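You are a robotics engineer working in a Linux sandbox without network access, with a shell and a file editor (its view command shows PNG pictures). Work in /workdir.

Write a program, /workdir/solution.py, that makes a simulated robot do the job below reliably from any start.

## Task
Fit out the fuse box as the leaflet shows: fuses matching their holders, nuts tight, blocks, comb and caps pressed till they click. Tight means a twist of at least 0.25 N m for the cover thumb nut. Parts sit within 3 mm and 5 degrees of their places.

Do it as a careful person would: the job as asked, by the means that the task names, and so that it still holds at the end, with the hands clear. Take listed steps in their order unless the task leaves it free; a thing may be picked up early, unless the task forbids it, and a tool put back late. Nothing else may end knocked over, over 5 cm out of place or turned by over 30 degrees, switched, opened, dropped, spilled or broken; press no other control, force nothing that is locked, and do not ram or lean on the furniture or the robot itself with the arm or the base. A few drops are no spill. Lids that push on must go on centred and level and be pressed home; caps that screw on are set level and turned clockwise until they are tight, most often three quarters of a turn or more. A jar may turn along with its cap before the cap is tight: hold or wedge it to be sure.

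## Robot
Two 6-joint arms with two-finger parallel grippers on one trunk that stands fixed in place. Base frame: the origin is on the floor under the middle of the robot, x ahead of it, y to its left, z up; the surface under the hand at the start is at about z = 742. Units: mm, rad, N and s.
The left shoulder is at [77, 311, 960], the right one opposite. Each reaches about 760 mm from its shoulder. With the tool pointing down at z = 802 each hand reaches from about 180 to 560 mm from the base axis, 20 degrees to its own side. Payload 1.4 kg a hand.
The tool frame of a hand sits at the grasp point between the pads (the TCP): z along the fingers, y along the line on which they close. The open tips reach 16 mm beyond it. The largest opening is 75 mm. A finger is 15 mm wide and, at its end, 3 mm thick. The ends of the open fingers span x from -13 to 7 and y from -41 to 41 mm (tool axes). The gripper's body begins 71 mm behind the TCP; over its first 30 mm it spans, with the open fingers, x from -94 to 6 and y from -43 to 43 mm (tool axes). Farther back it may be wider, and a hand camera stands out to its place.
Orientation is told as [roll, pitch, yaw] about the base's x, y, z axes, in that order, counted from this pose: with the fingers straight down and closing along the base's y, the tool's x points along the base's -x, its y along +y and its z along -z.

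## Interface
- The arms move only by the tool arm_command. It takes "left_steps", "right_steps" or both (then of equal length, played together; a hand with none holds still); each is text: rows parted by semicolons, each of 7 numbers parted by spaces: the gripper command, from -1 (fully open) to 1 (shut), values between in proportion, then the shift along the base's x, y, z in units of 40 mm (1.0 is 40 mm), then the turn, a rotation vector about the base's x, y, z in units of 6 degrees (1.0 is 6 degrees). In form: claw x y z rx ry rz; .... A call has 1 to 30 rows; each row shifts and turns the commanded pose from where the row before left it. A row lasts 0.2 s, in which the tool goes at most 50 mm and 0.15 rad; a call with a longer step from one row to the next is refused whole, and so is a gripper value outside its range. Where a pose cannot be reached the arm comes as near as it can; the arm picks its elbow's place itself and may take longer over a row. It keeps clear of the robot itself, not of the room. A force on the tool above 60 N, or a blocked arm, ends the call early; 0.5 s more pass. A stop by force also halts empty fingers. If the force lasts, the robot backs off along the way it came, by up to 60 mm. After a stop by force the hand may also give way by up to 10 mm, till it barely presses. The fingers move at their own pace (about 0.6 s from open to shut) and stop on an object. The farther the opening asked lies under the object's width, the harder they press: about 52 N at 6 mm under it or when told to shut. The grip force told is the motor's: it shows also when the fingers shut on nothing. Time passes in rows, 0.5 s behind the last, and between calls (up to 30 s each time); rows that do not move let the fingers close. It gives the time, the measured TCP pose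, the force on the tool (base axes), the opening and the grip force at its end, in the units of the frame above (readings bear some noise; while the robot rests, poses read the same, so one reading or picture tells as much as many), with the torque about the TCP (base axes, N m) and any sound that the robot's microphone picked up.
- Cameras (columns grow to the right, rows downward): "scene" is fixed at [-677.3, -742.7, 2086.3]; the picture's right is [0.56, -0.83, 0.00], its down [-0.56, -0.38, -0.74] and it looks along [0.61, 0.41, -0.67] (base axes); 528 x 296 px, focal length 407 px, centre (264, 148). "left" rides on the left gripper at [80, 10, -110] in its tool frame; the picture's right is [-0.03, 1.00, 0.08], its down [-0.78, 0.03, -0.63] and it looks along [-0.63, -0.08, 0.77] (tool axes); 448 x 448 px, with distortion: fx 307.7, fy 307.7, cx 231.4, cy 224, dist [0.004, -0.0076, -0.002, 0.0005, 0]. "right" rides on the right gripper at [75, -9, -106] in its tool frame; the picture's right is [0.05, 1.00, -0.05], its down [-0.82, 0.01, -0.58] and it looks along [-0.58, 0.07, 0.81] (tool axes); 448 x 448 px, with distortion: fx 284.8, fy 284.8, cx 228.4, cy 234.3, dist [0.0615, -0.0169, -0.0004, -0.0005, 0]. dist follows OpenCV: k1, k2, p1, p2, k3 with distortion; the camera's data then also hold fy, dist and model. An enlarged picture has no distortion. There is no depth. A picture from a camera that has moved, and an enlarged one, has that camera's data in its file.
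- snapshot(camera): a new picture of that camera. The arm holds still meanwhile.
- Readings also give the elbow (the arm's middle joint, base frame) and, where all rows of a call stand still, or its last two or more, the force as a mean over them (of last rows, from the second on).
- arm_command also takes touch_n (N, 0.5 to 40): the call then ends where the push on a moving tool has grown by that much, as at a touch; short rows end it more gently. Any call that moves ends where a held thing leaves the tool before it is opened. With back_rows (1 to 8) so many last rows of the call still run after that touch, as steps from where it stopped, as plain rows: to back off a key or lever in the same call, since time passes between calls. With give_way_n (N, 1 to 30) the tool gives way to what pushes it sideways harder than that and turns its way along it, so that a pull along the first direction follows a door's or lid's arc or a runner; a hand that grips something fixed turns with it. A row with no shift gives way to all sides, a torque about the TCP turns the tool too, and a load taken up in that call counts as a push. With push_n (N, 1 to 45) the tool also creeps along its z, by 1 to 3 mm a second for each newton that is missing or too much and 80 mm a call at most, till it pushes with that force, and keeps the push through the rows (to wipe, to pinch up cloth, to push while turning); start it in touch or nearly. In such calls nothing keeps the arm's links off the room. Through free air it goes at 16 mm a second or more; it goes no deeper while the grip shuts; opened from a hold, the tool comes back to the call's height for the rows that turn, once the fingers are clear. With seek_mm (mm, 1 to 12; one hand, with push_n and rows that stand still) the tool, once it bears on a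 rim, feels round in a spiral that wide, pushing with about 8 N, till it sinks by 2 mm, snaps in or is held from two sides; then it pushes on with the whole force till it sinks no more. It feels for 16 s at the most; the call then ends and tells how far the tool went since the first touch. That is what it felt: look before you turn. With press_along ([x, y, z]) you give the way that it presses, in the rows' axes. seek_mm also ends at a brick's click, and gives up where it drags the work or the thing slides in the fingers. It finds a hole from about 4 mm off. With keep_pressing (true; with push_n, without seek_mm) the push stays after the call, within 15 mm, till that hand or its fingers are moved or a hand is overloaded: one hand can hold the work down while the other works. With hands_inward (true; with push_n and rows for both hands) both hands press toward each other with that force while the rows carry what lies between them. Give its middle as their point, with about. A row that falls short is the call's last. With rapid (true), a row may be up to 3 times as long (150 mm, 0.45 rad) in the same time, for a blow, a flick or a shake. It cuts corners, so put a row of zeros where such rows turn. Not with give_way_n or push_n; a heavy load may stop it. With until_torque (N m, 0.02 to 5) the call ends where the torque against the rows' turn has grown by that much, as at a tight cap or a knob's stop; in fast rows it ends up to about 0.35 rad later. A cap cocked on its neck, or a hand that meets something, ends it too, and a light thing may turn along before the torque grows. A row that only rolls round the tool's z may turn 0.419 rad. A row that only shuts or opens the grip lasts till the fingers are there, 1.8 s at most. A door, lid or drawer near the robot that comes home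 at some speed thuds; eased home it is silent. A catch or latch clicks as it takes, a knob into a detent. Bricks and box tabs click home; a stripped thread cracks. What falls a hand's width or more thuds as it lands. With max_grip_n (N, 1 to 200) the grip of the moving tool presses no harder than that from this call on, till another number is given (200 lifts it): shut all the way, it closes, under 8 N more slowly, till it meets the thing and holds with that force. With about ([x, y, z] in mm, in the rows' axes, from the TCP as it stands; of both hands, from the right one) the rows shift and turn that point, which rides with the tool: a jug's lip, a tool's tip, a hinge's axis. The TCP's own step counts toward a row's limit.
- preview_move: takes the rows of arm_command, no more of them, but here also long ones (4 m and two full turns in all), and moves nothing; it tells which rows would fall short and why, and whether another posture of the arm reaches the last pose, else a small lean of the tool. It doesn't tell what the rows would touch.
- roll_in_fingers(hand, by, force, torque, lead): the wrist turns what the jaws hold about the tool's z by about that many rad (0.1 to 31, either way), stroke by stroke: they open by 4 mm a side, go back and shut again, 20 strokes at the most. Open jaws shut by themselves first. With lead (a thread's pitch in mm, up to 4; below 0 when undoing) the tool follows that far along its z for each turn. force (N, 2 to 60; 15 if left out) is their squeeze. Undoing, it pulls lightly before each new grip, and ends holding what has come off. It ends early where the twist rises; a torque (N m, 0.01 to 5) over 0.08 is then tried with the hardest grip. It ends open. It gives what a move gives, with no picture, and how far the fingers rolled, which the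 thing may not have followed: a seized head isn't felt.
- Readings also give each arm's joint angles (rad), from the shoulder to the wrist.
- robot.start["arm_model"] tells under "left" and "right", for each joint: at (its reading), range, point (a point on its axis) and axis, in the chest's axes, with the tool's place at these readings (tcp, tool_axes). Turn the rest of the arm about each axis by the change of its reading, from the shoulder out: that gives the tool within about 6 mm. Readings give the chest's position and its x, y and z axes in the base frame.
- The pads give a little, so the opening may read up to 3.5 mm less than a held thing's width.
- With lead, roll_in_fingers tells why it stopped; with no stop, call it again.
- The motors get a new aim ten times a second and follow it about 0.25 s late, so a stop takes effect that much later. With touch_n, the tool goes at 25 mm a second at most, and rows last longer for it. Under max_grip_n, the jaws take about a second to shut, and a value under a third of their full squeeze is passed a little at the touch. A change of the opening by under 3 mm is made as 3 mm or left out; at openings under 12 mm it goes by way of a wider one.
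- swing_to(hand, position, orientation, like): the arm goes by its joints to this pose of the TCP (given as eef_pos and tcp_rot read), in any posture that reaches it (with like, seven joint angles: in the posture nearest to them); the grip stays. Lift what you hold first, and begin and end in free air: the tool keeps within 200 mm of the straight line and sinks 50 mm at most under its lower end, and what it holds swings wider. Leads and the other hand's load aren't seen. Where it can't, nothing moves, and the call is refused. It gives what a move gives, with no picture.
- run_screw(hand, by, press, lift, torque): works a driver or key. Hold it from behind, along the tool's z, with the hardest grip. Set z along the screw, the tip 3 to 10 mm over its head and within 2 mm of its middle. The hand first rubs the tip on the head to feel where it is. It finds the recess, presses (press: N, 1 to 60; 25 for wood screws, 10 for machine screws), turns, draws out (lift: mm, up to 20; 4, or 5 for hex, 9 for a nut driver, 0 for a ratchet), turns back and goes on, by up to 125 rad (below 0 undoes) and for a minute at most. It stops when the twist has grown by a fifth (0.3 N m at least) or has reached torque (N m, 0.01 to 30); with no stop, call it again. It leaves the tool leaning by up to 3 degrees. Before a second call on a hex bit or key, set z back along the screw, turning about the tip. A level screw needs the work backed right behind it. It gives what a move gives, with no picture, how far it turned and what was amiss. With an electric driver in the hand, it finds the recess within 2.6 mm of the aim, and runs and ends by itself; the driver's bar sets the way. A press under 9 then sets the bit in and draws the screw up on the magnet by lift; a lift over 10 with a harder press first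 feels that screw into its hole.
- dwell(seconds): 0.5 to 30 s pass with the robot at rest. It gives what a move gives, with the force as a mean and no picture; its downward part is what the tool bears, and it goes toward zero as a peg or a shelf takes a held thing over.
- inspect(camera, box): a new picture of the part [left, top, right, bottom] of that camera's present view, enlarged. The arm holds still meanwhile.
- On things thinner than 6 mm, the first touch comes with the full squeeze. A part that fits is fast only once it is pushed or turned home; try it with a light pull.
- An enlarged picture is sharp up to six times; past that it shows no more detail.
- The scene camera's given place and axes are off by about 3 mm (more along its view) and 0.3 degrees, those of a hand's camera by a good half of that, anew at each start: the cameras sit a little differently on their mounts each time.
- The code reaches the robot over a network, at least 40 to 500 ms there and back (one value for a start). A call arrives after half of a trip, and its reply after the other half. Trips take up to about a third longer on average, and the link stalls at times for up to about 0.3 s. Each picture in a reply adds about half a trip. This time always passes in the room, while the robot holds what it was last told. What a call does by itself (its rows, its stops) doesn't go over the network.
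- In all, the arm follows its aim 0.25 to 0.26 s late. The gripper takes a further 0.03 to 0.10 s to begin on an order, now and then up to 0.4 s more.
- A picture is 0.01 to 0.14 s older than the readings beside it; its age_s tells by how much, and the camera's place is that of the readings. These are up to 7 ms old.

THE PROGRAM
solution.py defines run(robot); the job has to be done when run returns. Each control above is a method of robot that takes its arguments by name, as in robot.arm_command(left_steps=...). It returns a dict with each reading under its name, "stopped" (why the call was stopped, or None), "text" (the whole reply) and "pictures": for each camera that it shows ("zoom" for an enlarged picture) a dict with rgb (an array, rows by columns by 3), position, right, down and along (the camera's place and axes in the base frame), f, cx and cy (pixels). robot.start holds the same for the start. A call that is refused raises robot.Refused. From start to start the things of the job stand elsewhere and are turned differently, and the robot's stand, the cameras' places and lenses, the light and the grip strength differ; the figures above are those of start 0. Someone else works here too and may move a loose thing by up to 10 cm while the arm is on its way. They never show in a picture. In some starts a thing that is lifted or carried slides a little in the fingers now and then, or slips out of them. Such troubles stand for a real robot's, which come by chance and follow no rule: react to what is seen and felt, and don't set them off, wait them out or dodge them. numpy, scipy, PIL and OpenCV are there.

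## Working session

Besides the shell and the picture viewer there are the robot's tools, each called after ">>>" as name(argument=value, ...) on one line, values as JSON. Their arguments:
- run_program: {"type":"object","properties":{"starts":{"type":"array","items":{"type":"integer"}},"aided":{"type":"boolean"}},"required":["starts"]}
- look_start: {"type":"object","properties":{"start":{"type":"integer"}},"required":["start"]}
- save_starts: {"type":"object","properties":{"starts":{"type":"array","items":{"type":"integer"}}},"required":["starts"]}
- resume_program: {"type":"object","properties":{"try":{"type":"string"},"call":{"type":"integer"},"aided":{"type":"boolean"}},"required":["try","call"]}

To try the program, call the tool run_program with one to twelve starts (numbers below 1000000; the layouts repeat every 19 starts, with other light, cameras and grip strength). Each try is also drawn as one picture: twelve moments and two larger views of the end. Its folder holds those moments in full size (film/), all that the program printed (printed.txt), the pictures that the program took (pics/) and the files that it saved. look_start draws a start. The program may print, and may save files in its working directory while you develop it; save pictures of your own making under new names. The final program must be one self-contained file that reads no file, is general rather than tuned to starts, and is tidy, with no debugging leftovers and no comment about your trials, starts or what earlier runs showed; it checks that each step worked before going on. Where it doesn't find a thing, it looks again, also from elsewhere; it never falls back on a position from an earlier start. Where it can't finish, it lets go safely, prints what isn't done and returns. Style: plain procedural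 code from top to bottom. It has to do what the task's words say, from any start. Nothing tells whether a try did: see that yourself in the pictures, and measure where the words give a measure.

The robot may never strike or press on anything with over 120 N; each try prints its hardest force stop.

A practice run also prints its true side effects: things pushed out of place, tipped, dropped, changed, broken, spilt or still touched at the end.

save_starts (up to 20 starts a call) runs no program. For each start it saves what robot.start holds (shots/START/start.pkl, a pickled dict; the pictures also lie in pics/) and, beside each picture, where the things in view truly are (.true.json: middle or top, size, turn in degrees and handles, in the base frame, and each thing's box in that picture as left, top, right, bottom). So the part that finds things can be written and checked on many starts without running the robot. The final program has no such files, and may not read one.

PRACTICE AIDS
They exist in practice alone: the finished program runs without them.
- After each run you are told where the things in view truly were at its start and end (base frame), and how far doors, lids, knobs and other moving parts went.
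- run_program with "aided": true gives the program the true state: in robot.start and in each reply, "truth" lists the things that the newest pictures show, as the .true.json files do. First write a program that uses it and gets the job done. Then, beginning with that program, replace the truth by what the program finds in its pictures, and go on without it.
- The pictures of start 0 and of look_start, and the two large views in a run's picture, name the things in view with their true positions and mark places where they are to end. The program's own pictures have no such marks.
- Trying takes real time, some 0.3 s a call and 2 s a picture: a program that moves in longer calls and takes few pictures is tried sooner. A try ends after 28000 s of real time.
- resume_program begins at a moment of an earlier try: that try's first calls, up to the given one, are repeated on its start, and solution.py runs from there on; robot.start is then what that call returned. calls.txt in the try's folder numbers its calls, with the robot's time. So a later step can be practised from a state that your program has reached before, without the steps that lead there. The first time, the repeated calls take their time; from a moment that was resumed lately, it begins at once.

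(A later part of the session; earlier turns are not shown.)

```bash
cd /workdir && cat src/g_room.py src/h_survey.py
```

```text
# ---------------------------------------------------------------------------
# Room to move: height maps of all that stands about, against balls that cover a hand and its arm
# ---------------------------------------------------------------------------
MAP_CORNER, MAP_SIZE = np.array([-200, -1000]), np.array([1300, 2000])
TIGHT, EASY, HAND_BALL, ARM_BALL = 1, 4, 11, 45
ROBOT_BODY = [cuboid((-150, 166), 650, (0, 922), "black"), rod(0, 0, 90, (0, 2000), "black"),
              rod(60, 300, 60, (0, 1010), "black"), rod(60, -300, 60, (0, 1010), "black")]
UNEXPLORED = [cuboid((150, 1100), 900, (0, 860), "black"), cuboid((700, 1100), 900, (0, 1050), "black")]
TUCKED, FOLDED = np.array([[0.0, 1.4, 1.3], [-0.7, 2.0, 1.4]])


def height_maps(floor, bodies):
    """For each size of ball: the least height of its centre, in tenths of a mm, over each square mm."""
    slabs = []
    for solids, T in bodies:
        for s in solids:
            corners = apply(T, s.corners)
            low, high = corners[:, 2].min(), corners[:, 2].max()
            if s.paint == "paper":
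                foot, ridge = corners[corners[:, 2] < low + 50], corners[corners[:, 2] > high - 50]
                slabs += [(low + (t + 0.02) * (high - low), (foot[:, None] * (1 - t) + ridge * t).reshape(-1, 3))
                          for t in np.arange(0, 1, 0.02)]
            else:
                slabs.append((high, corners))
    maps = {radius: np.full(MAP_SIZE[::-1], 10 * (floor + (TIGHT if radius == EASY else radius)), np.int16)
            for radius in (TIGHT, EASY, HAND_BALL, ARM_BALL)}
    for top, corners in sorted(slabs, key=lambda slab: slab[0]):
        outline = cv2.convexHull((16 * (corners[:, :2] - MAP_CORNER)).astype(np.int32))
        for radius, heights in maps.items():
            level = int(10 * (top + (TIGHT if radius == EASY else radius)))
            cv2.fillConvexPoly(heights, outline, level, shift=4)
            cv2.polylines(heights, [outline], True, level, max(2 * radius - 2, 1), shift=4)
    return maps


def surroundings(world, but=None, also=()):
    return height_maps(world.table_z, [*bodies_of(world, but), *also, (ROBOT_BODY + world.unexplored, np.eye(4))])


def headroom(heights, centres):
    at = (centres[..., :2] - MAP_CORNER + 0.5).astype(int).clip(0, MAP_SIZE - 1)
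    return (centres[..., 2] - 0.1 * heights[at[..., 1], at[..., 0]]).min(-1)


def spaced(low, high, step):
    return np.linspace(low, high, math.ceil(length(np.atleast_1d(np.subtract(high, low))) / step) + 1)


@functools.lru_cache(None)
def gripper_balls(opening):
    """Points on the ends of the fingers, and the centres of larger balls for the rest of the gripper."""
    def fingers(levels, inset, step):
        return [(x, side * (opening / 2 + y), z) for z in levels for side in (-1, 1)
                for x in spaced(np.interp(z, (-55, -25, 0, 16), (-92, -50, -25, -5)) + inset, 6.5 - inset, step)
                for y in (inset, np.interp(z, (-45, -15, 16), (23, 8.5, 3)) - inset)]

    body = list(itertools.product(spaced(-88, 0, 18), spaced(-37, 37, 19), (-77, -97)))
    return np.array(fingers((16, 12, 7, 1, -6, -14), 0, 7)), np.array(fingers((-25, -39, -53, -66), 6, 17) + body)


def hand_balls(arm, opening):
    tips, body = gripper_balls(round(opening))
    camera = apply(arm.mount, list(itertools.product((-8, 8), (-8, 8), (-18, -2))))
    return tips, np.concatenate([body, camera, spaced(camera.mean(0), (0, 0, -125), 15)])


def arm_balls(arm, q):
    T, points, axes = arm_chain(arm.hand, q)
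    elbow, hinge, wrist = np.moveaxis(points[..., 2:5, :], -2, 0)
    return np.stack([*np.linspace(elbow, hinge, 7), (hinge + wrist) / 2, wrist, wrist + 72 * axes[..., 4, :],
                     apply(T, (-44, 0, -130))], -2)


def arm_cloud(arm):
    """An arm as a searchable cloud of balls of the hand's size."""
    shell = (ARM_BALL - HAND_BALL) * unit(list(itertools.product((-1, 0, 1), repeat=3)))
    hand = apply(tool_pose(arm), np.concatenate(hand_balls(arm, arm.gap)))
    return cKDTree(np.concatenate([hand, (arm_balls(arm, arm.q)[:, None] + shell).reshape(-1, 3)]))


def outline_points(thing, step=10):
    return np.concatenate([spaced(edge[0], edge[1], step) for s in solids_of(thing) for edge in s.edges[:40]])


def load_of(arm):
    return apply(inverse(arm.grasp), outline_points(arm.held)) if arm.held else None


def clearance(arm, q, opening, maps, tip_ball=TIGHT, cloud=None, load=None):
    """How far (mm) the arm keeps clear of everything at each joint setting. A load is points in the tool's frame."""
    T = true_tool(arm.hand, arm.errors, q)
    tips, body = hand_balls(arm, opening)
    tips = tips if load is None else np.concatenate([tips, load])
    room = np.full(q.shape[:-1], 100.0)
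    for centres, radius in ((apply(T, tips), tip_ball), (apply(T, body), HAND_BALL), (arm_balls(arm, q), ARM_BALL)):
        room = np.minimum(room, headroom(maps[radius], centres))
        if cloud:
            room = np.minimum(room, cloud.query(centres, distance_upper_bound=radius + 45)[0].min(-1) - radius - HAND_BALL)
    return room


def way_to(arm, goal, maps, cloud):
    """The stops of a short and clear way to a joint setting, with the arm drawn up and in as far as needed; or None."""
    load = load_of(arm)

    def drawn_in(q, share):
        return np.concatenate([q[:1], FOLDED if share > 1 else q[1:4] + share * (TUCKED - q[1:4]), q[4:]])

    def narrowest(stops):
        path = np.concatenate([spaced(a, b, 0.03) for a, b in zip([arm.q] + stops, stops)])
        room = clearance(arm, path, max(arm.gap, arm.opening), maps, HAND_BALL, cloud, load)
        return (room - np.linspace(min(room[0] - 3, 20), min(room[-1] - 3, 20), len(room))).min()

    ways = []
    for shares in sorted(itertools.product((0, 0.2, 0.5, 1, 2), repeat=2), key=sum):
        stops = [drawn_in(q, share) for q, share in zip((arm.q, goal), shares) if share] + [goal]
        ways.append((narrowest(stops), stops))
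        if ways[-1][0] >= 0:
            break
    room, stops = max(ways, key=lambda way: way[0])
    return stops if room > -12 else None


def travel(world, arm, goal):
    stops = way_to(arm, goal, surroundings(world, arm.held), arm_cloud(other_arm(world, arm)))
    if stops is None:
        raise Trouble(f"the {arm.hand} arm has no clear way")
    arm.bias = 0.0
    play(world, arm, stops, 0.7 if arm.held else 1.0, 2)


def park(world, arm):
    goal = np.array([1.2 * SIDE[arm.hand], *TUCKED, 0, 0])
    if length(arm.q - goal) > 0.1:
        travel(world, arm, goal)


def strain(room):
    """A cost that grows as the joints come near their limits."""
    return np.where(room > 0.02, 0.03 / np.maximum(room, 0.02), np.inf)


def in_sight(eye, points, bodies):
    """Which of these points the bodies leave in sight of an eye."""
    depth = cast(points - eye, [(solids, shift(-eye) @ T) for solids, T in bodies])[0]
    return depth > 1 - 2 / length(points - eye)


def viewpoint(world, arm, points, dislike, distance, but=None, roll=None):
    """Joints at which the hand's camera sees these points beyond its fingers, from about this distance.

    Dislike gives a cost for each direction from the points to the camera."""
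    other, centre = other_arm(world, arm), points.mean(0)
    grid = np.array([(around, down, twist, distance * factor) for down in np.arange(0, 81, 10) * DEG
                     for around in np.linspace(0, 2 * math.pi, int(1 + 24 * math.sin(down)), endpoint=False)
                     for twist in np.arange(0, 360, 24) * DEG for factor in (1, 1.25, 1.6)])
    cameras = shift(centre) @ spin(EZ, grid[:, 0]) @ spin(EY, math.pi + grid[:, 1]) @ spin(EZ, grid[:, 2])
    cameras = cameras @ shift(-grid[:, 3:] * EZ) @ spin(EX, -0.32)
    q, room = joints_for(arm, cameras @ inverse(arm.mount))
    eyes = cameras[:, :3, 3]
    cost = dislike(unit(eyes - centre)) + grid[:, 3] / distance + strain(room - 0.05)
    cost += 0.05 * length(q - arm.q) if roll is None else 0.6 * np.abs(q[:, 5] - roll)
    maps, cloud, bodies = surroundings(world), arm_cloud(other), bodies_of(world, but) + [hand_body(other)]
    least, best = np.inf, None
    for batch in np.array_split(np.argsort(cost), 40):
        if cost[batch[0]] < least:
            for k in batch[clearance(arm, q[batch], FULL_OPENING, maps, HAND_BALL, cloud) > 25]:
                total = cost[k] + (cost[k] < least and 2 * (1 - in_sight(eyes[k], points, bodies).mean()))
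                if total < least and way_to(arm, q[k], maps, cloud):
                    least, best = total, q[k]
    if best is None:
        raise Trouble(f"the {arm.hand} camera has no place to look from")
    return best


def look_from(world, arm, points, direction, distance, but=None, roll=None):
    """With the other arm out of the way, bring the camera to look at these points from about this direction."""
    park(world, other_arm(world, arm))
    arm.opening = FULL_OPENING
    travel(world, arm, viewpoint(world, arm, np.array(points), lambda d: 2 * length(d - unit(direction)), distance, but, roll))


# ---------------------------------------------------------------------------
# Looking the table over
# ---------------------------------------------------------------------------
# Where each hand looks, on its own side, and with how much roll (degrees)
SURVEY_SPOTS = ((270, 630, -30), (500, 630, -60), (720, 600, -30), (740, 390, 0), (740, 190, -20), (740, 0, 40),
                (580, -20, 90), (580, 200, 30), (580, 420, -20), (420, 500, -40), (420, 300, 10), (420, 100, 50),
                (270, 0, -30), (270, 220, 0), (270, 440, 30))
# From which sides each hand looks at the box to learn its errors: direction, distance and roll
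BOX_TOUR = (((-1, 0.2, 0.5), 260, 0), ((-0.4, 1, 0.7), 220, -70), ((-0.4, 0, 1), 220, 80), ((-0.6, 0.3, 1), 220, 0))


def shoulder_side(arm, spot):
    """The direction from which an arm sees a spot with ease."""
    return unit(arm_base(arm.hand) - np.multiply(spot, (1, 1, 0)))


def nearest_arm(world, spot):
    return world.arms[int(spot[1] < 0)]


def overview(world, arm, spot, direction, roll):
    look_from(world, arm, [spot], direction, 360, roll=roll)
    return [picture(world, arm, box) for box in ((0, 0, 448, 448), (0, 0, 256, 256), (192, 0, 448, 256))]


def with_tints(views):
    for view in views:
        view.tints = tint_map(view)
    return views


def balance_white(arm, views):
    pixels = np.concatenate([v.image[::4, ::4].reshape(-1, 3) for v in views if v.arm is arm])
    pixels = pixels[pixels.max(1) < 245]
    pixels = pixels[pixels.min(1) >= np.percentile(pixels.min(1), 92)]
    arm.gains = 1 / np.median(pixels / pixels.mean(1, keepdims=True), 0).astype(np.float32)


def read_label(world, thing, views):
    """A block looks the same from both ends but for its print. Turn its pose round if that shows at the wrong end."""
    patch = thing.size * np.array(list(itertools.product(range(-6, 7), range(-19, -9), [NOSE_Z])))
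    for view in views:
        eye, ends = view.camera[:3, 3], [apply(T, patch) for T in (thing.T, thing.T @ HALF_TURN)]
        hiding = bodies_of(world) + [(solids, view.camera @ T) for solids, T in view.riders]
        shown = np.all([in_sight(eye, points, hiding).reshape(13, -1) for points in ends], (0, 2))
        at = project(view, apply(inverse(view.camera), ends)).astype(np.float32)
        if shown.sum() > 4 and 0 < at.min() < at.max() < len(view.image) and unit(eye - ends[0][0]) @ thing.T[:3, 2] > 0.2:
            lines = cv2.remap(view.image, at[..., 0], at[..., 1], cv2.INTER_LINEAR).reshape(2, 13, -1, 3)[:, shown]
            printed, plain = np.median(length(lines.std(2)), 1) + 1
            log(thing, 'label', printed, plain, shown.mean())
            if max(printed, plain) > 2 * min(printed, plain):
                thing.T, thing.ends_known = thing.T if printed > plain else thing.T @ HALF_TURN, True


def read_pins(world, comb, views):
    """One of the comb's pins stands apart from the others. Turn its pose over if they fit better that way."""
    as_found, turned_over = (fit_edges(views, solids_of(comb)[2:], T, [(solids_of(comb)[:2], T)], [0.1] * 6, (1,)).support
                             for T in (comb.T, comb.T @ HALF_TURN))
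    log(comb, 'pins', as_found, turned_over)
    if turned_over > as_found:
        comb.T = comb.T @ HALF_TURN
    comb.ends_known = abs(turned_over - as_found) > 0.2


def read_strips(box, views):
    """The coloured strips on the box's floor tell which way round it stands and where each holder goes."""
    points = box.size * np.array([[(a + t * (b - a), y, FLOOR_Z) for t in (0.2, 0.5, 0.8) for y in (-51, 51)]
                                  for a, b in zip(SLOT_EDGES[1:], SLOT_EDGES[2:])])
    readings = []
    for T in (box.T, box.T @ HALF_TURN):
        tints = np.concatenate([tints_at(view, apply(inverse(view.camera) @ T, points)) for view in views], 1)
        readings += [(sum((row == TINTS.index(colour)).sum() for row, colour in zip(tints, order)), order, T)
                     for order in itertools.permutations(COLOURS)]
    _, box.colour, box.T = max(readings, key=lambda reading: reading[0])
    log(box, box.colour, sorted(int(r[0]) for r in readings)[-3:])


def examine(world, arm, thing, T):
    """Have a close look at a place where the thing may lie, and note it down if it does."""
    look, flat = [close_up(world, arm, corners_at(thing, T))], on_table(world, thing, T)
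    spread = (0.2, 0.2, 5, 5, 5, 1) if flat else (3, 3, 3, 3, 3, 1.5)
    fit = fit_edges(look, solids_of(thing), T, bodies_of(world, thing), spread, (6, 3, 1.5, 1))
    log(thing, 'examine', fit.support, centre_of(thing, T), centre_of(thing, fit.T) - centre_of(thing, T), draw=(look, solids_of(thing), fit.T))
    thing.T = None if fit.support < 0.55 else laid_flat(world, thing, fit.T) if flat else fit.T
    if thing.T is not None and not thing.ends_known:
        if thing.kind in BLOCKS:
            read_label(world, thing, look)
        elif thing.kind == "comb":
            read_pins(world, thing, look)
    return look


def confirm(world, thing, T):
    centre = centre_of(thing, T)
    arm = nearest_arm(world, centre)
    direction = shoulder_side(arm, centre) + 0.9 * T[:3, 2] * (thing.kind in BLOCKS) + EZ * (thing.kind == "comb")
    look_from(world, arm, apply(T, corners_of(solids_of(thing))), direction, 260, thing)
    return examine(world, arm, thing, T)


def find_in(world, views, thorough):
    """Find the missing things in these views, the larger ones first. Returns the close looks that it took."""
    looks = []
    for (kind, _), alike in itertools.groupby([t for t in world.things if t.T is None], lambda t: (t.kind, t.colour)):
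        missing, tries = list(alike), 3
        missing[0].ends_known = False
        for guess in candidates(world, views, missing[0], kind in ROUND and not thorough):
            centre = centre_of(missing[0], guess.T)
            if kind == "rack":
                missing[0].T = guess.T
                log(missing[0], guess.colour, guess.support, centre)
            elif all(length(centre - centre_of(t)) > 15 for t in world.things if t.T is not None):
                with suppress(Trouble):
                    looks.append(confirm(world, missing[0], guess.T))
                tries -= missing[0].T is None
            missing = [t for t in missing if t.T is None]
            if not missing or not tries:
                break
    return looks


def search(world, near):
    """Look for the missing things: first round the given place, then all over the table."""
    places = [(x, y * side) for x, y, _ in SURVEY_SPOTS for side in (-1, 1)]
    ring = [near[:2] + step for step in np.array([(0, 0), (0, 110), (0, -110), (-110, 0), (110, 0)])]
    views = []
    for k, place in enumerate(ring + sorted(places, key=lambda p: length(p - near[:2]))):
        if all(t.T is not None for t in world.things):
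            return
        spot = np.append(np.clip(place, (270, -650), (760, 650)), world.table_z)
        views = views[-3:] + with_tints(overview(world, nearest_arm(world, spot), spot, EZ, (-1) ** k))
        find_in(world, views, False)
        find_in(world, views, True)
    if any(t.T is None for t in world.things):
        raise Trouble("not found: " + ", ".join(name_of(t) for t in world.things if t.T is None))


def recalibrate(world, looks):
    things = [t for t in world.things if t.T is not None and t.kind not in ("leaflet", "rack")]
    for _ in range(2):
        e = calibrate(world, [s for thing in things for s in further_sightings(world, looks, thing)])
        update_cameras(looks)
        log(None, 'calibrated', len(e), np.percentile(e, [50, 90]), 1000 * world.size, world.table_z)


def survey(world):
    """Find everything on the table, and learn on the way how the arms' readings err."""
    box, looks = world.box, []
    for arm, (x, y, roll) in itertools.product(world.arms, SURVEY_SPOTS):
        spot = (x, y * SIDE[arm.hand], world.table_z)
        looks.append(overview(world, arm, spot, shoulder_side(arm, spot), roll * SIDE[arm.hand] * DEG))
    views = list(itertools.chain(*looks))
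    for arm in world.arms:
        balance_white(arm, views)
    with_tints(views)
    large = [t for t in world.things if t.kind in BLOCKS + ("box", "cover")]
    calibrate(world, [s for thing in large for s in first_sightings(world, looks, thing)])
    update_cameras(looks)
    box.T = fit_along_rail(views[::3], box, box.T, bodies_of(world, box), (0.01, 0.01, 2, 5, 5, 0.01)).T
    recalibrate(world, looks)
    for thing in large[1:]:
        thing.T = None
    world.leaflet.T = leaflet_search([without(view, bodies_of(world)) for view in views[::3]], world.table_z)
    looks += find_in(world, views, False)
    search(world, np.array([680, 0]))
    world.unexplored = []
    read_strips(box, views)
    corners = corners_of(solids_of(box)[1:])
    for arm, ((x, y, z), distance, roll) in itertools.product(world.arms[::-1], BOX_TOUR):
        look_from(world, arm, apply(box.T, corners), (x, y * SIDE[arm.hand], z), distance, box, roll * SIDE[arm.hand] * DEG)
        looks.append([close_up(world, arm, apply(box.T, corners[side * corners[:, 0] > 0])) for side in (-1, 1)])
    recalibrate(world, looks)
    return looks
```

```bash
cd /workdir && cat src/i_plan.py src/j_hands.py
```

```text
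# ---------------------------------------------------------------------------
# Planning: which hand takes a part, by which grip, and where it is put down or handed over on the way
# ---------------------------------------------------------------------------
BLOCK_Z = 24.5
HANDY_PLACES, REGRIP_PLACES = ((360, 380), (360, -380)), ((330, 0), (380, 300), (380, -300))
# How far a part goes straight down onto its seat, and how far the hand may lean there (degrees)
STRAIGHT = {"isolator": 21, "holder": 21, "comb": 12, "cover": 21, "nut": 18, "fuse": 28, "cap": 18}
MOST_LEAN = {"isolator": 32, "holder": 32, "comb": 42, "cover": 52, "nut": 42, "fuse": 52, "cap": 42}


def seat_of(world, thing, place):
    """The pose in the box's frame of a part in this slot (from the isolator's, which is 0) or on this side."""
    x = SLOT_EDGES[place:place + 2].mean() if thing.kind != "nut" else STUD_X * place
    return shift(world.size * np.array({
        "comb": (4.1, TERMINAL_Y, BLOCK_Z + SHOULDER_Z - 8.6), "cover": (0, 0, RIM_Z), "nut": (x, 0, RIM_Z + COVER_Z),
        "fuse": (x, 0, BLOCK_Z + SHOULDER_Z), "cap": (x, 0, BLOCK_Z + NOSE_Z)}.get(thing.kind, (x, 0, BLOCK_Z))))


def grip_table(rows):
    return Record(T=np.reshape([row[0] for row in rows], (-1, 4, 4)), width=np.array([row[1] for row in rows]),
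                  cost=np.array([row[2] for row in rows]))


@functools.lru_cache(None)
def grips_of(kind, size):
    """The ways to hold a kind of thing: the tool's pose in the thing's frame, the width held, and a cost."""
    half = 17.8 if kind == "isolator" else 10.8
    pinches = {
        "cover": [((x, -45.85, 40), EY, 14.9, abs(x) / 50) for x in (0, -25, 25)]
                 + [((x, 0, 27), EX, 39.2, 1) for x in (-82.4, 82.4)] + [((0, 42.45, 27), EY, 39.2, 1)],
        "comb": [((0, y, 21.5), EX, 24, abs(y) / 3) for y in (0, -3, 3)] + [((0, 0, 22.5), EY, 9.6, 0)]
                + [((x, y, 11.55), EZ, 5.9, 1) for x in (-36, -31, 36) for y in (-4, 4)],
        "fuse": [((x, 0, 33), EY, 10, abs(x) / 7) for x in (0, -3.5, 3.5)],
        "cap": [((0, 0, 14), EY, 18.8, 0)] + [((x, 0, 18), EY, 18.8, 1) for x in (-2, 2)],
        "nut": [((0, 0, 11), EY, 24.6, 0)] + [((x, 0, 13.5), EY, 24.6, 1) for x in (-2, 2)],
    }.get(kind, [((x, 0, 44), EY, 44, abs(x) / 20) for x in (0, -4, 4)]
          + [((0, y, z), EX, 2 * half, 1) for y, z in ((0, 40), (-30, 18), (30, 18))]
          + [((0, y, 14.9), EZ, SHOULDER_Z, 1) for y in (-35, 35)])
    angles, grips = np.arange(0, 360, 5) * DEG, []
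    for point, axis, width, cost in pinches:
        for y in (axis, -axis):
            z = rot(axis, angles) @ np.roll(axis, 1)
            frames = pose(np.stack([np.cross(y, z), y + 0 * z, z], -1), size * np.array(point) - PAD_Z * z)
            grips += [(T, size * width, cost) for T in frames]
    return grip_table(grips)


def alike_poses(thing, T):
    """Groups of poses that a round thing's symmetry makes the same as T; those in a group differ only in heading."""
    if thing.kind not in ROUND:
        return [T[None]]
    end_over_end = shift(2 * middle_of(solids_of(thing)) * EZ) @ spin(EY, math.pi)
    if abs(T[2, 2]) > 0.5:
        return [T @ spin(EZ, np.arange(0, 180, 15) * DEG)]
    return [T[None], (T @ end_over_end)[None]][:1 + (thing.kind == "fuse")]


def slanted_grips(world, thing):
    """Grips with one finger lower than the other. They reach farther, but serve only to bring a thing nearer."""
    grips, found = grips_of(thing.kind, thing.size), []
    height = np.ptp(apply(thing.T, corners_of(solids_of(thing)))[:, 2])
    for T, width in zip(thing.T @ grips.T, grips.width):
        for slant in np.array([-35, -25, -15, 15, 25, 35]) * DEG if T[2, 2] < -0.55 else ():
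            slanted = T @ shift(14 * EZ) @ spin(EX, slant) @ shift(-14 * EZ)
            across = round(width + 0.5 * height * abs(slant))
            tips = apply(slanted, gripper_balls(across + 7)[0][:12])[:, 2]
            if (width + 3) * abs(slanted[2, 1]) < height - 4:
                slanted[2, 3] += world.table_z + max(1.3 - tips.min(), height - 9 - tips.reshape(2, -1).min(1).max())
                found.append((inverse(thing.T) @ slanted, across, 3 + 8 * abs(slant)))
    return grip_table(found)


def grip_costs(world, thing, poses, grips, maps, straight=12, spare=7):
    """What each grip of each arm costs (endless if it can't be had) at poses that differ only in heading and place."""
    costs = np.full((len(poses), 2, len(grips.T)), np.inf)
    alone = height_maps(world.table_z, [(solids_of(thing), poses[0])])
    lean = np.arccos(-(poses[0] @ grips.T)[:, 2, 2].clip(-1, 1))
    for (k, arm), width in itertools.product(enumerate(world.arms), np.unique(grips.width[lean < 70 * DEG])):
        which = np.flatnonzero((lean < 70 * DEG) & (grips.width == width))
        tips, body = (apply(poses[0] @ grips.T[which], balls) for balls in hand_balls(arm, width + 7))
        which = which[(headroom(alone[TIGHT], tips) > 0) & (headroom(alone[HAND_BALL], body) > 0)]
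        rows, columns = np.nonzero(arm_joints(arm.hand, poses[:, None] @ grips.T[which])[1] > -0.1)
        if len(rows):
            q, room = joints_for(arm, poses[rows] @ grips.T[which[columns]])
            room = np.minimum(room, arm_joints(arm.hand, shift(straight * EZ) @ arm_chain(arm.hand, q)[0])[1])
            cost = strain(room)
            cramped = (clearance(arm, q, width + 12, maps, EASY) < 1) & (cost < np.inf)
            if cramped.any():
                cost[cramped] += np.where(clearance(arm, q[cramped], width + spare, maps) < 0, np.inf, 0.5)
                cost[cramped] += 3 * (clearance(arm, q[cramped], width - 2, maps) < 0)
            costs[rows, k, which[columns]] = cost
    return costs + 0.8 * lean ** 2 + 0.3 * grips.cost


def seat_costs(world, thing, seat):
    """The poses on a seat, and the costs of the grips there."""
    poses, grips = alike_poses(thing, world.box.T @ seat)[0], grips_of(thing.kind, thing.size)
    costs = grip_costs(world, thing, poses, grips, surroundings(world, thing), STRAIGHT[thing.kind] + 5, 3)
    lean = np.arccos(-grips.T[:, 2, 2].clip(-1, 1)) / (MOST_LEAN[thing.kind] * DEG)
    return poses, costs + np.where((lean < 1) & (grips.cost < 1), 1.5 * lean ** 2, np.inf)


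def free_spots(world, thing, maps, wishes):
    """For each wished place, a spot on the table near it that has room for the thing and the fingers."""
    room = 10 * ndimage.distance_transform_edt(maps[HAND_BALL][::10, ::10] < 10 * (world.table_z + HAND_BALL + 2))
    room -= length(np.ptp(corners_of(solids_of(thing))[:, :2], axis=0)) / 2
    places = MAP_CORNER + 10 * np.stack(np.indices(room.shape)[::-1], -1)
    scores = [np.where(room > 0, np.minimum(room, 45), -1e4) - 0.2 * length(places - wish) for wish in wishes]
    return [(*places.reshape(-1, 2)[score.argmax()], world.table_z) for score in scores]


def rests_of(world, thing, may_turn=True):
    """How the thing can be put down: as it lies or, with a sure grip, nearer to upright."""
    rests = [shift(-np.append(centre_of(thing)[:2], world.table_z)) @ laid_flat(world, thing, thing.T)]
    if thing.T[2, 2] < 0.5 and thing.kind != "comb" and may_turn:
        rests += resting_poses(thing.kind, solids_of(thing))[:1 + (thing.T[2, 2] < -0.5)]
    return rests


def stations(world, thing, rests, grips, maps, wishes):
    """Poses in which the thing can be put down near these places, and the costs of the grips there."""
    places = shift(free_spots(world, thing, maps, wishes))[:, None] @ spin(EZ, np.arange(0, 360, 20) * DEG)
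    groups = [places.reshape(-1, 4, 4) @ rest for rest in rests]
    return np.concatenate(groups), np.concatenate([grip_costs(world, thing, g, grips, maps, 25) for g in groups])


def handovers(world, thing, grips, to_go):
    """For each grip of each arm: the cost onward if the other hand takes the thing over, in what pose and by which grip."""
    turns = np.array(list(itertools.product(range(0, 360, 20), (-35, 0, 35), range(-90, 91, 30)))) * DEG
    poses = pose(Rotation.from_euler("ZYX", turns).as_matrix(), (380, 0, world.table_z + 190))
    T = poses[:, None] @ grips.T
    efforts = [strain(arm_joints(arm.hand, T)[1] - 0.15) + np.where(T[..., 2, 2] < -0.25, 0, np.inf)
               + np.where(SIDE[arm.hand] * apply(T, WRIST_IN_TOOL)[..., 1] > 70, 0, np.inf) for arm in world.arms]
    costs, meetings = np.full(to_go.shape, np.inf), {}
    for k, (giver, taker) in enumerate((world.arms, world.arms[::-1])):
        for taken in np.argsort(to_go[1 - k])[:min(12, np.isfinite(to_go[1 - k]).sum())]:
            clouds = [cKDTree(apply(grips.T[taken], balls)) for balls in hand_balls(taker, grips.width[taken] + 14)]
            both = efforts[k] + efforts[1 - k][:, taken, None] + to_go[1 - k, taken] + 2
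            for given in np.flatnonzero(both.min(0) < costs[k]):
                room = min(cloud.query(apply(grips.T[given], balls))[0].min() - radius - other_radius
                           for balls, radius in zip(hand_balls(giver, grips.width[given] + 10), (2, HAND_BALL))
                           for cloud, other_radius in zip(clouds, (2, HAND_BALL)))
                if room > 1 and both[:, given].min() + 6 / room < costs[k, given]:
                    costs[k, given] = both[:, given].min() + 6 / room
                    meetings[k, given] = poses[both[:, given].argmin()], taken
    return costs, meetings


def pick_costs(world, thing, grips, also=()):
    maps, groups = surroundings(world, thing, also), alike_poses(thing, thing.T)
    return np.concatenate(groups), np.concatenate([grip_costs(world, thing, g, grips, maps) for g in groups])


def best_leg(world, grips, starts, picks, to_go):
    """The start of the cheapest way: its pose, arm and grip."""
    start, k, grip = np.unravel_index((picks + to_go).argmin(), picks.shape)
    return Record(start=starts[start], arm=world.arms[k], index=(k, grip), grip=grips.T[grip], width=grips.width[grip],
                  cost=(picks + to_go).min(), end=None, taken=None)


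def leg_to_seat(world, thing, seat):
    """The next leg of a part's way: to its seat, to the other hand, or to a place on the table to be gripped anew."""
    grips = grips_of(thing.kind, thing.size)
    (starts, picks), (seats, mounts) = pick_costs(world, thing, grips), seat_costs(world, thing, seat)
    finish = mounts.min(0)
    leg = best_leg(world, grips, starts, picks, finish)
    if leg.cost > 2.5 + picks.min():
        places, puts = stations(world, thing, rests_of(world, thing), grips, surroundings(world, thing), REGRIP_PLACES)
        handed, meetings = handovers(world, thing, grips, finish) if thing.kind == "comb" else (finish, {})
        to_go = np.minimum(finish, handed)
        for _ in range(4):
            by_table = puts + (puts + to_go).min((1, 2), keepdims=True) + 1.5
            to_go = np.minimum(to_go, by_table.min(0))
        leg = best_leg(world, grips, starts, picks, to_go)
        if to_go[leg.index] < min(finish[leg.index], handed[leg.index]):
            leg.end = places[by_table[(..., *leg.index)].argmin()]
        elif to_go[leg.index] < finish[leg.index]:
            meeting, taken = meetings[leg.index]
            leg.taken = Record(start=meeting, grip=grips.T[taken], width=grips.width[taken])
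            leg.index = 1 - leg.index[0], taken
    leg.seat = inverse(world.box.T) @ seats[mounts[(..., *leg.index)].argmin()]
    return leg


def leg_aside(world, thing, grips):
    """A leg to a handy place on the table, where the thing should stand upright if that is easily done."""
    starts, picks = pick_costs(world, thing, grips)
    rests = rests_of(world, thing, grips is grips_of(thing.kind, thing.size))
    places, puts = stations(world, thing, rests, grips, surroundings(world, thing, world.reserved), HANDY_PLACES)
    puts += 2 * (places[:, 2, 2, None, None] < 0.5)
    leg = best_leg(world, grips, starts, picks, puts.min(0))
    leg.end = places[puts[(..., *leg.index)].argmin()]
    return leg


# ---------------------------------------------------------------------------
# Picking up, putting down, handing over and dragging
# ---------------------------------------------------------------------------
IN_HAND_SPREAD = (2, 3, 2, 2, 1, 2)


def way_up(world, arm, T, straight):
    """Poses from T up till the hand is clear. Past the straight part it tips outward, which keeps it within reach."""
    heights = np.array([0, straight, *np.arange(straight + 15, 140, 15)])
    tipping = np.cross(unit((T[:3, 3] - arm_base(arm.hand)) * (1, 1, 0)), EZ)
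    poses = pose(rot(tipping, np.maximum(heights - straight, 0) / 450) @ T[:3, :3], T[:3, 3] + np.outer(heights, EZ))
    q, room = joints_for(arm, poses)
    free = clearance(arm, q, max(arm.gap, arm.opening), surroundings(world, arm.held), HAND_BALL, load=load_of(arm)) > 5
    last = np.append(free & (heights > 35), True).argmax()
    return poses[(np.arange(len(poses)) <= last) & ((room > 0.01) | (heights == 0))]


def come_over(world, arm, T, straight=12):
    """Bring the hand over the pose T. Returns the way down, which ends the straight part above it."""
    park(world, other_arm(world, arm))
    way = way_up(world, arm, T, straight)[::-1]
    if len(way) < 2:
        raise Trouble(f"that is out of the {arm.hand} arm's reach")
    travel(world, arm, joints_for(arm, way[0])[0])
    settle(world, arm, way[0], 2)
    return way[:-1]


def withdraw(world, arm, straight=12):
    steer(world, arm, way_up(world, arm, tool_pose(arm), straight), 0.35)


def close_on(world, arm, thing, grip, width):
    set_opening(world, arm, 0, max_grip_n=25 if thing.kind == "fuse" else 200)
    log(thing, 'closed', arm.gap, width, difference(thing.T @ grip, tool_pose(arm)) / (DEG, DEG, DEG, 1, 1, 1))
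    if not min(width - 4.5, 0.7 * width) < arm.gap < width + 2.5:
        raise Trouble(f"the fingers closed to {arm.gap:.1f} mm, not on the {name_of(thing)}")
    return nudged(grip, difference(thing.T @ grip, tool_pose(arm)) * (0, 1, 0, 1, 0, 1))


def let_go(world, arm, spare):
    arm.held = None
    set_opening(world, arm, arm.gap + 2 + spare)


def check_grip(world, arm):
    """See how the held thing sits in the fingers."""
    thing, solids = arm.held, solids_of(arm.held)
    look = [close_up(world, arm, apply(thing.T, corners_of(solids)))]
    fit = fit_edges(look, solids, thing.T, bodies_of(world, thing), IN_HAND_SPREAD, (6, 3, 1.5, 1), tool_pose(arm))
    log(thing, 'in hand', fit.support, difference(arm.grasp, inverse(fit.T) @ tool_pose(arm)) / (DEG, DEG, DEG, 1, 1, 1), draw=(look, solids, fit.T))
    if fit.support > 0.5:
        arm.grasp, thing.T = inverse(fit.T) @ tool_pose(arm), fit.T


def pick_up(world, thing, leg):
    """Take the thing from the table. Returns False if a last look shows that it lies otherwise than planned."""
    arm, maps = leg.arm, surroundings(world)
    arm.opening = min(leg.width + 35, FULL_OPENING)
    way = come_over(world, arm, leg.start @ leg.grip)
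    examine(world, arm, thing, leg.start)
    if thing.T is None or length(difference(leg.start, thing.T) * (60, 60, 60, 1, 1, 1)) > 8:
        return False
    T = thing.T @ leg.grip
    spare = max([7] + [s for s in (12, 20) if clearance(arm, joints_for(arm, T)[0], leg.width + s, maps, EASY) > 0])
    set_opening(world, arm, leg.width + spare)
    way = thing.T @ inverse(leg.start) @ way
    steer(world, arm, way)
    settle(world, arm, way[-1], 1.2)
    settle(world, arm, T, 0.8, 4)
    arm.rest = rests_of(world, thing)[0]
    arm.grasp, arm.held = close_on(world, arm, thing, leg.grip, leg.width), thing
    withdraw(world, arm)
    check_grip(world, arm)
    return True


def put_down(world, arm, place):
    thing = arm.held
    come_over(world, arm, place @ arm.grasp)
    check_grip(world, arm)
    T = place @ arm.grasp
    steer(world, arm, way_up(world, arm, T, 12)[:0:-1])
    settle(world, arm, shift(5 * EZ) @ T, 1.2)
    steer(world, arm, [shift(-2 * EZ) @ T], 0.1)
    let_go(world, arm, 10)
    thing.T = laid_flat(world, thing, thing.T)
    withdraw(world, arm)
    set_opening(world, arm, arm.gap + 25)
    examine(world, arm, thing, thing.T)


def hand_over(world, giver, leg):
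    thing, taker = giver.held, other_arm(world, giver)
    travel(world, giver, joints_for(giver, leg.start @ giver.grasp)[0])
    check_grip(world, giver)
    taker.opening = leg.width + 14
    travel(world, taker, joints_for(taker, thing.T @ leg.grip @ shift(-40 * EZ))[0])
    looks = [close_up(world, arm, apply(thing.T, corners_of(solids_of(thing)))) for arm in (taker, giver)]
    fit = fit_edges(looks, solids_of(thing), thing.T, [], [3] * 6, (6, 3, 2))
    log(thing, 'offered', fit.support, difference(thing.T, fit.T) / (DEG, DEG, DEG, 1, 1, 1), draw=(looks, solids_of(thing), fit.T))
    thing.T = fit_edges(looks[:1], solids_of(thing), fit.T, [], [0.7] * 6, (2, 1)).T
    offset = inverse(tool_pose(giver)) @ thing.T
    giver.grasp = inverse(offset)
    for back, tolerance in ((18, 1.2), (0, 0.7)):
        settle(world, taker, thing.T @ leg.grip @ shift(-back * EZ), tolerance)
    taker.grasp = close_on(world, taker, thing, leg.grip, leg.width)
    taker.held, taker.rest = thing, np.eye(4)
    let_go(world, giver, 8)
    steer(world, giver, tool_pose(giver) @ shift(np.outer((-15, -30, -45), EZ)))
    park(world, giver)
    check_grip(world, taker)


def drag_path(world, thing, move, points, opening):
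    """An arm, and a path on which its fingertips slide the thing; they go down as near to one of the points as they can."""
    step = 180 if opening else 15
    turns = np.array(list(itertools.product(range(0, 360, step), range(0, 66, 5), range(0, 360, step)))) * DEG
    frames = spin(EZ, math.atan2(move[1], move[0])) @ pose(Rotation.from_euler("ZYZ", turns).as_matrix() @ TOOL_DOWN)
    before, after, best = surroundings(world), surroundings(world, thing), (np.inf, None, None)
    for point, arm in itertools.product(points, world.arms):
        T = shift(point) @ frames @ shift(-14 * EZ)
        T = T[arm_joints(arm.hand, T)[1] > -0.05]
        if len(T):
            rise = np.maximum(0.1 - headroom(before[TIGHT], apply(T, gripper_balls(opening)[0])), 0)
            T = shift(spaced(0 * move, move, 10)[:, None] + np.outer(rise, EZ)) @ T
            q, room = joints_for(arm, T)
            free = (clearance(arm, q[0], opening, before) > -1) & (clearance(arm, q, opening, after).min(0) > 0)
            costs = np.where(free, strain(room.min(0)) + 3 * T[0, :, 2, 2] + 0.3 * rise, np.inf)
            if costs.min() < best[0]:
                best = costs.min(), arm, T[:, costs.argmin()]
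    return best[1:]


def drag(world, arm, path, opening, push):
    arm.opening = opening
    steer(world, arm, come_over(world, arm, path[0]))
    settle(world, arm, shift(4 * EZ) @ path[0], 1.2, 4)
    steer(world, arm, path, 0.1, push)
    goal, way = joints_for(arm, path[-1])[0], unit(path[-1, :3, 3] - path[0, :3, 3])
    for _ in range(3):
        log(None, 'dragged', (path[-1] - tool_pose(arm))[:3, 3], arm.force)
        if (path[-1] - tool_pose(arm))[:3, 3] @ way > 4:
            play(world, arm, [arm.command + goal - arm.q], 0.1)
    steer(world, arm, [shift(3 * EZ - 3 * way) @ tool_pose(arm)])
    withdraw(world, arm)
```

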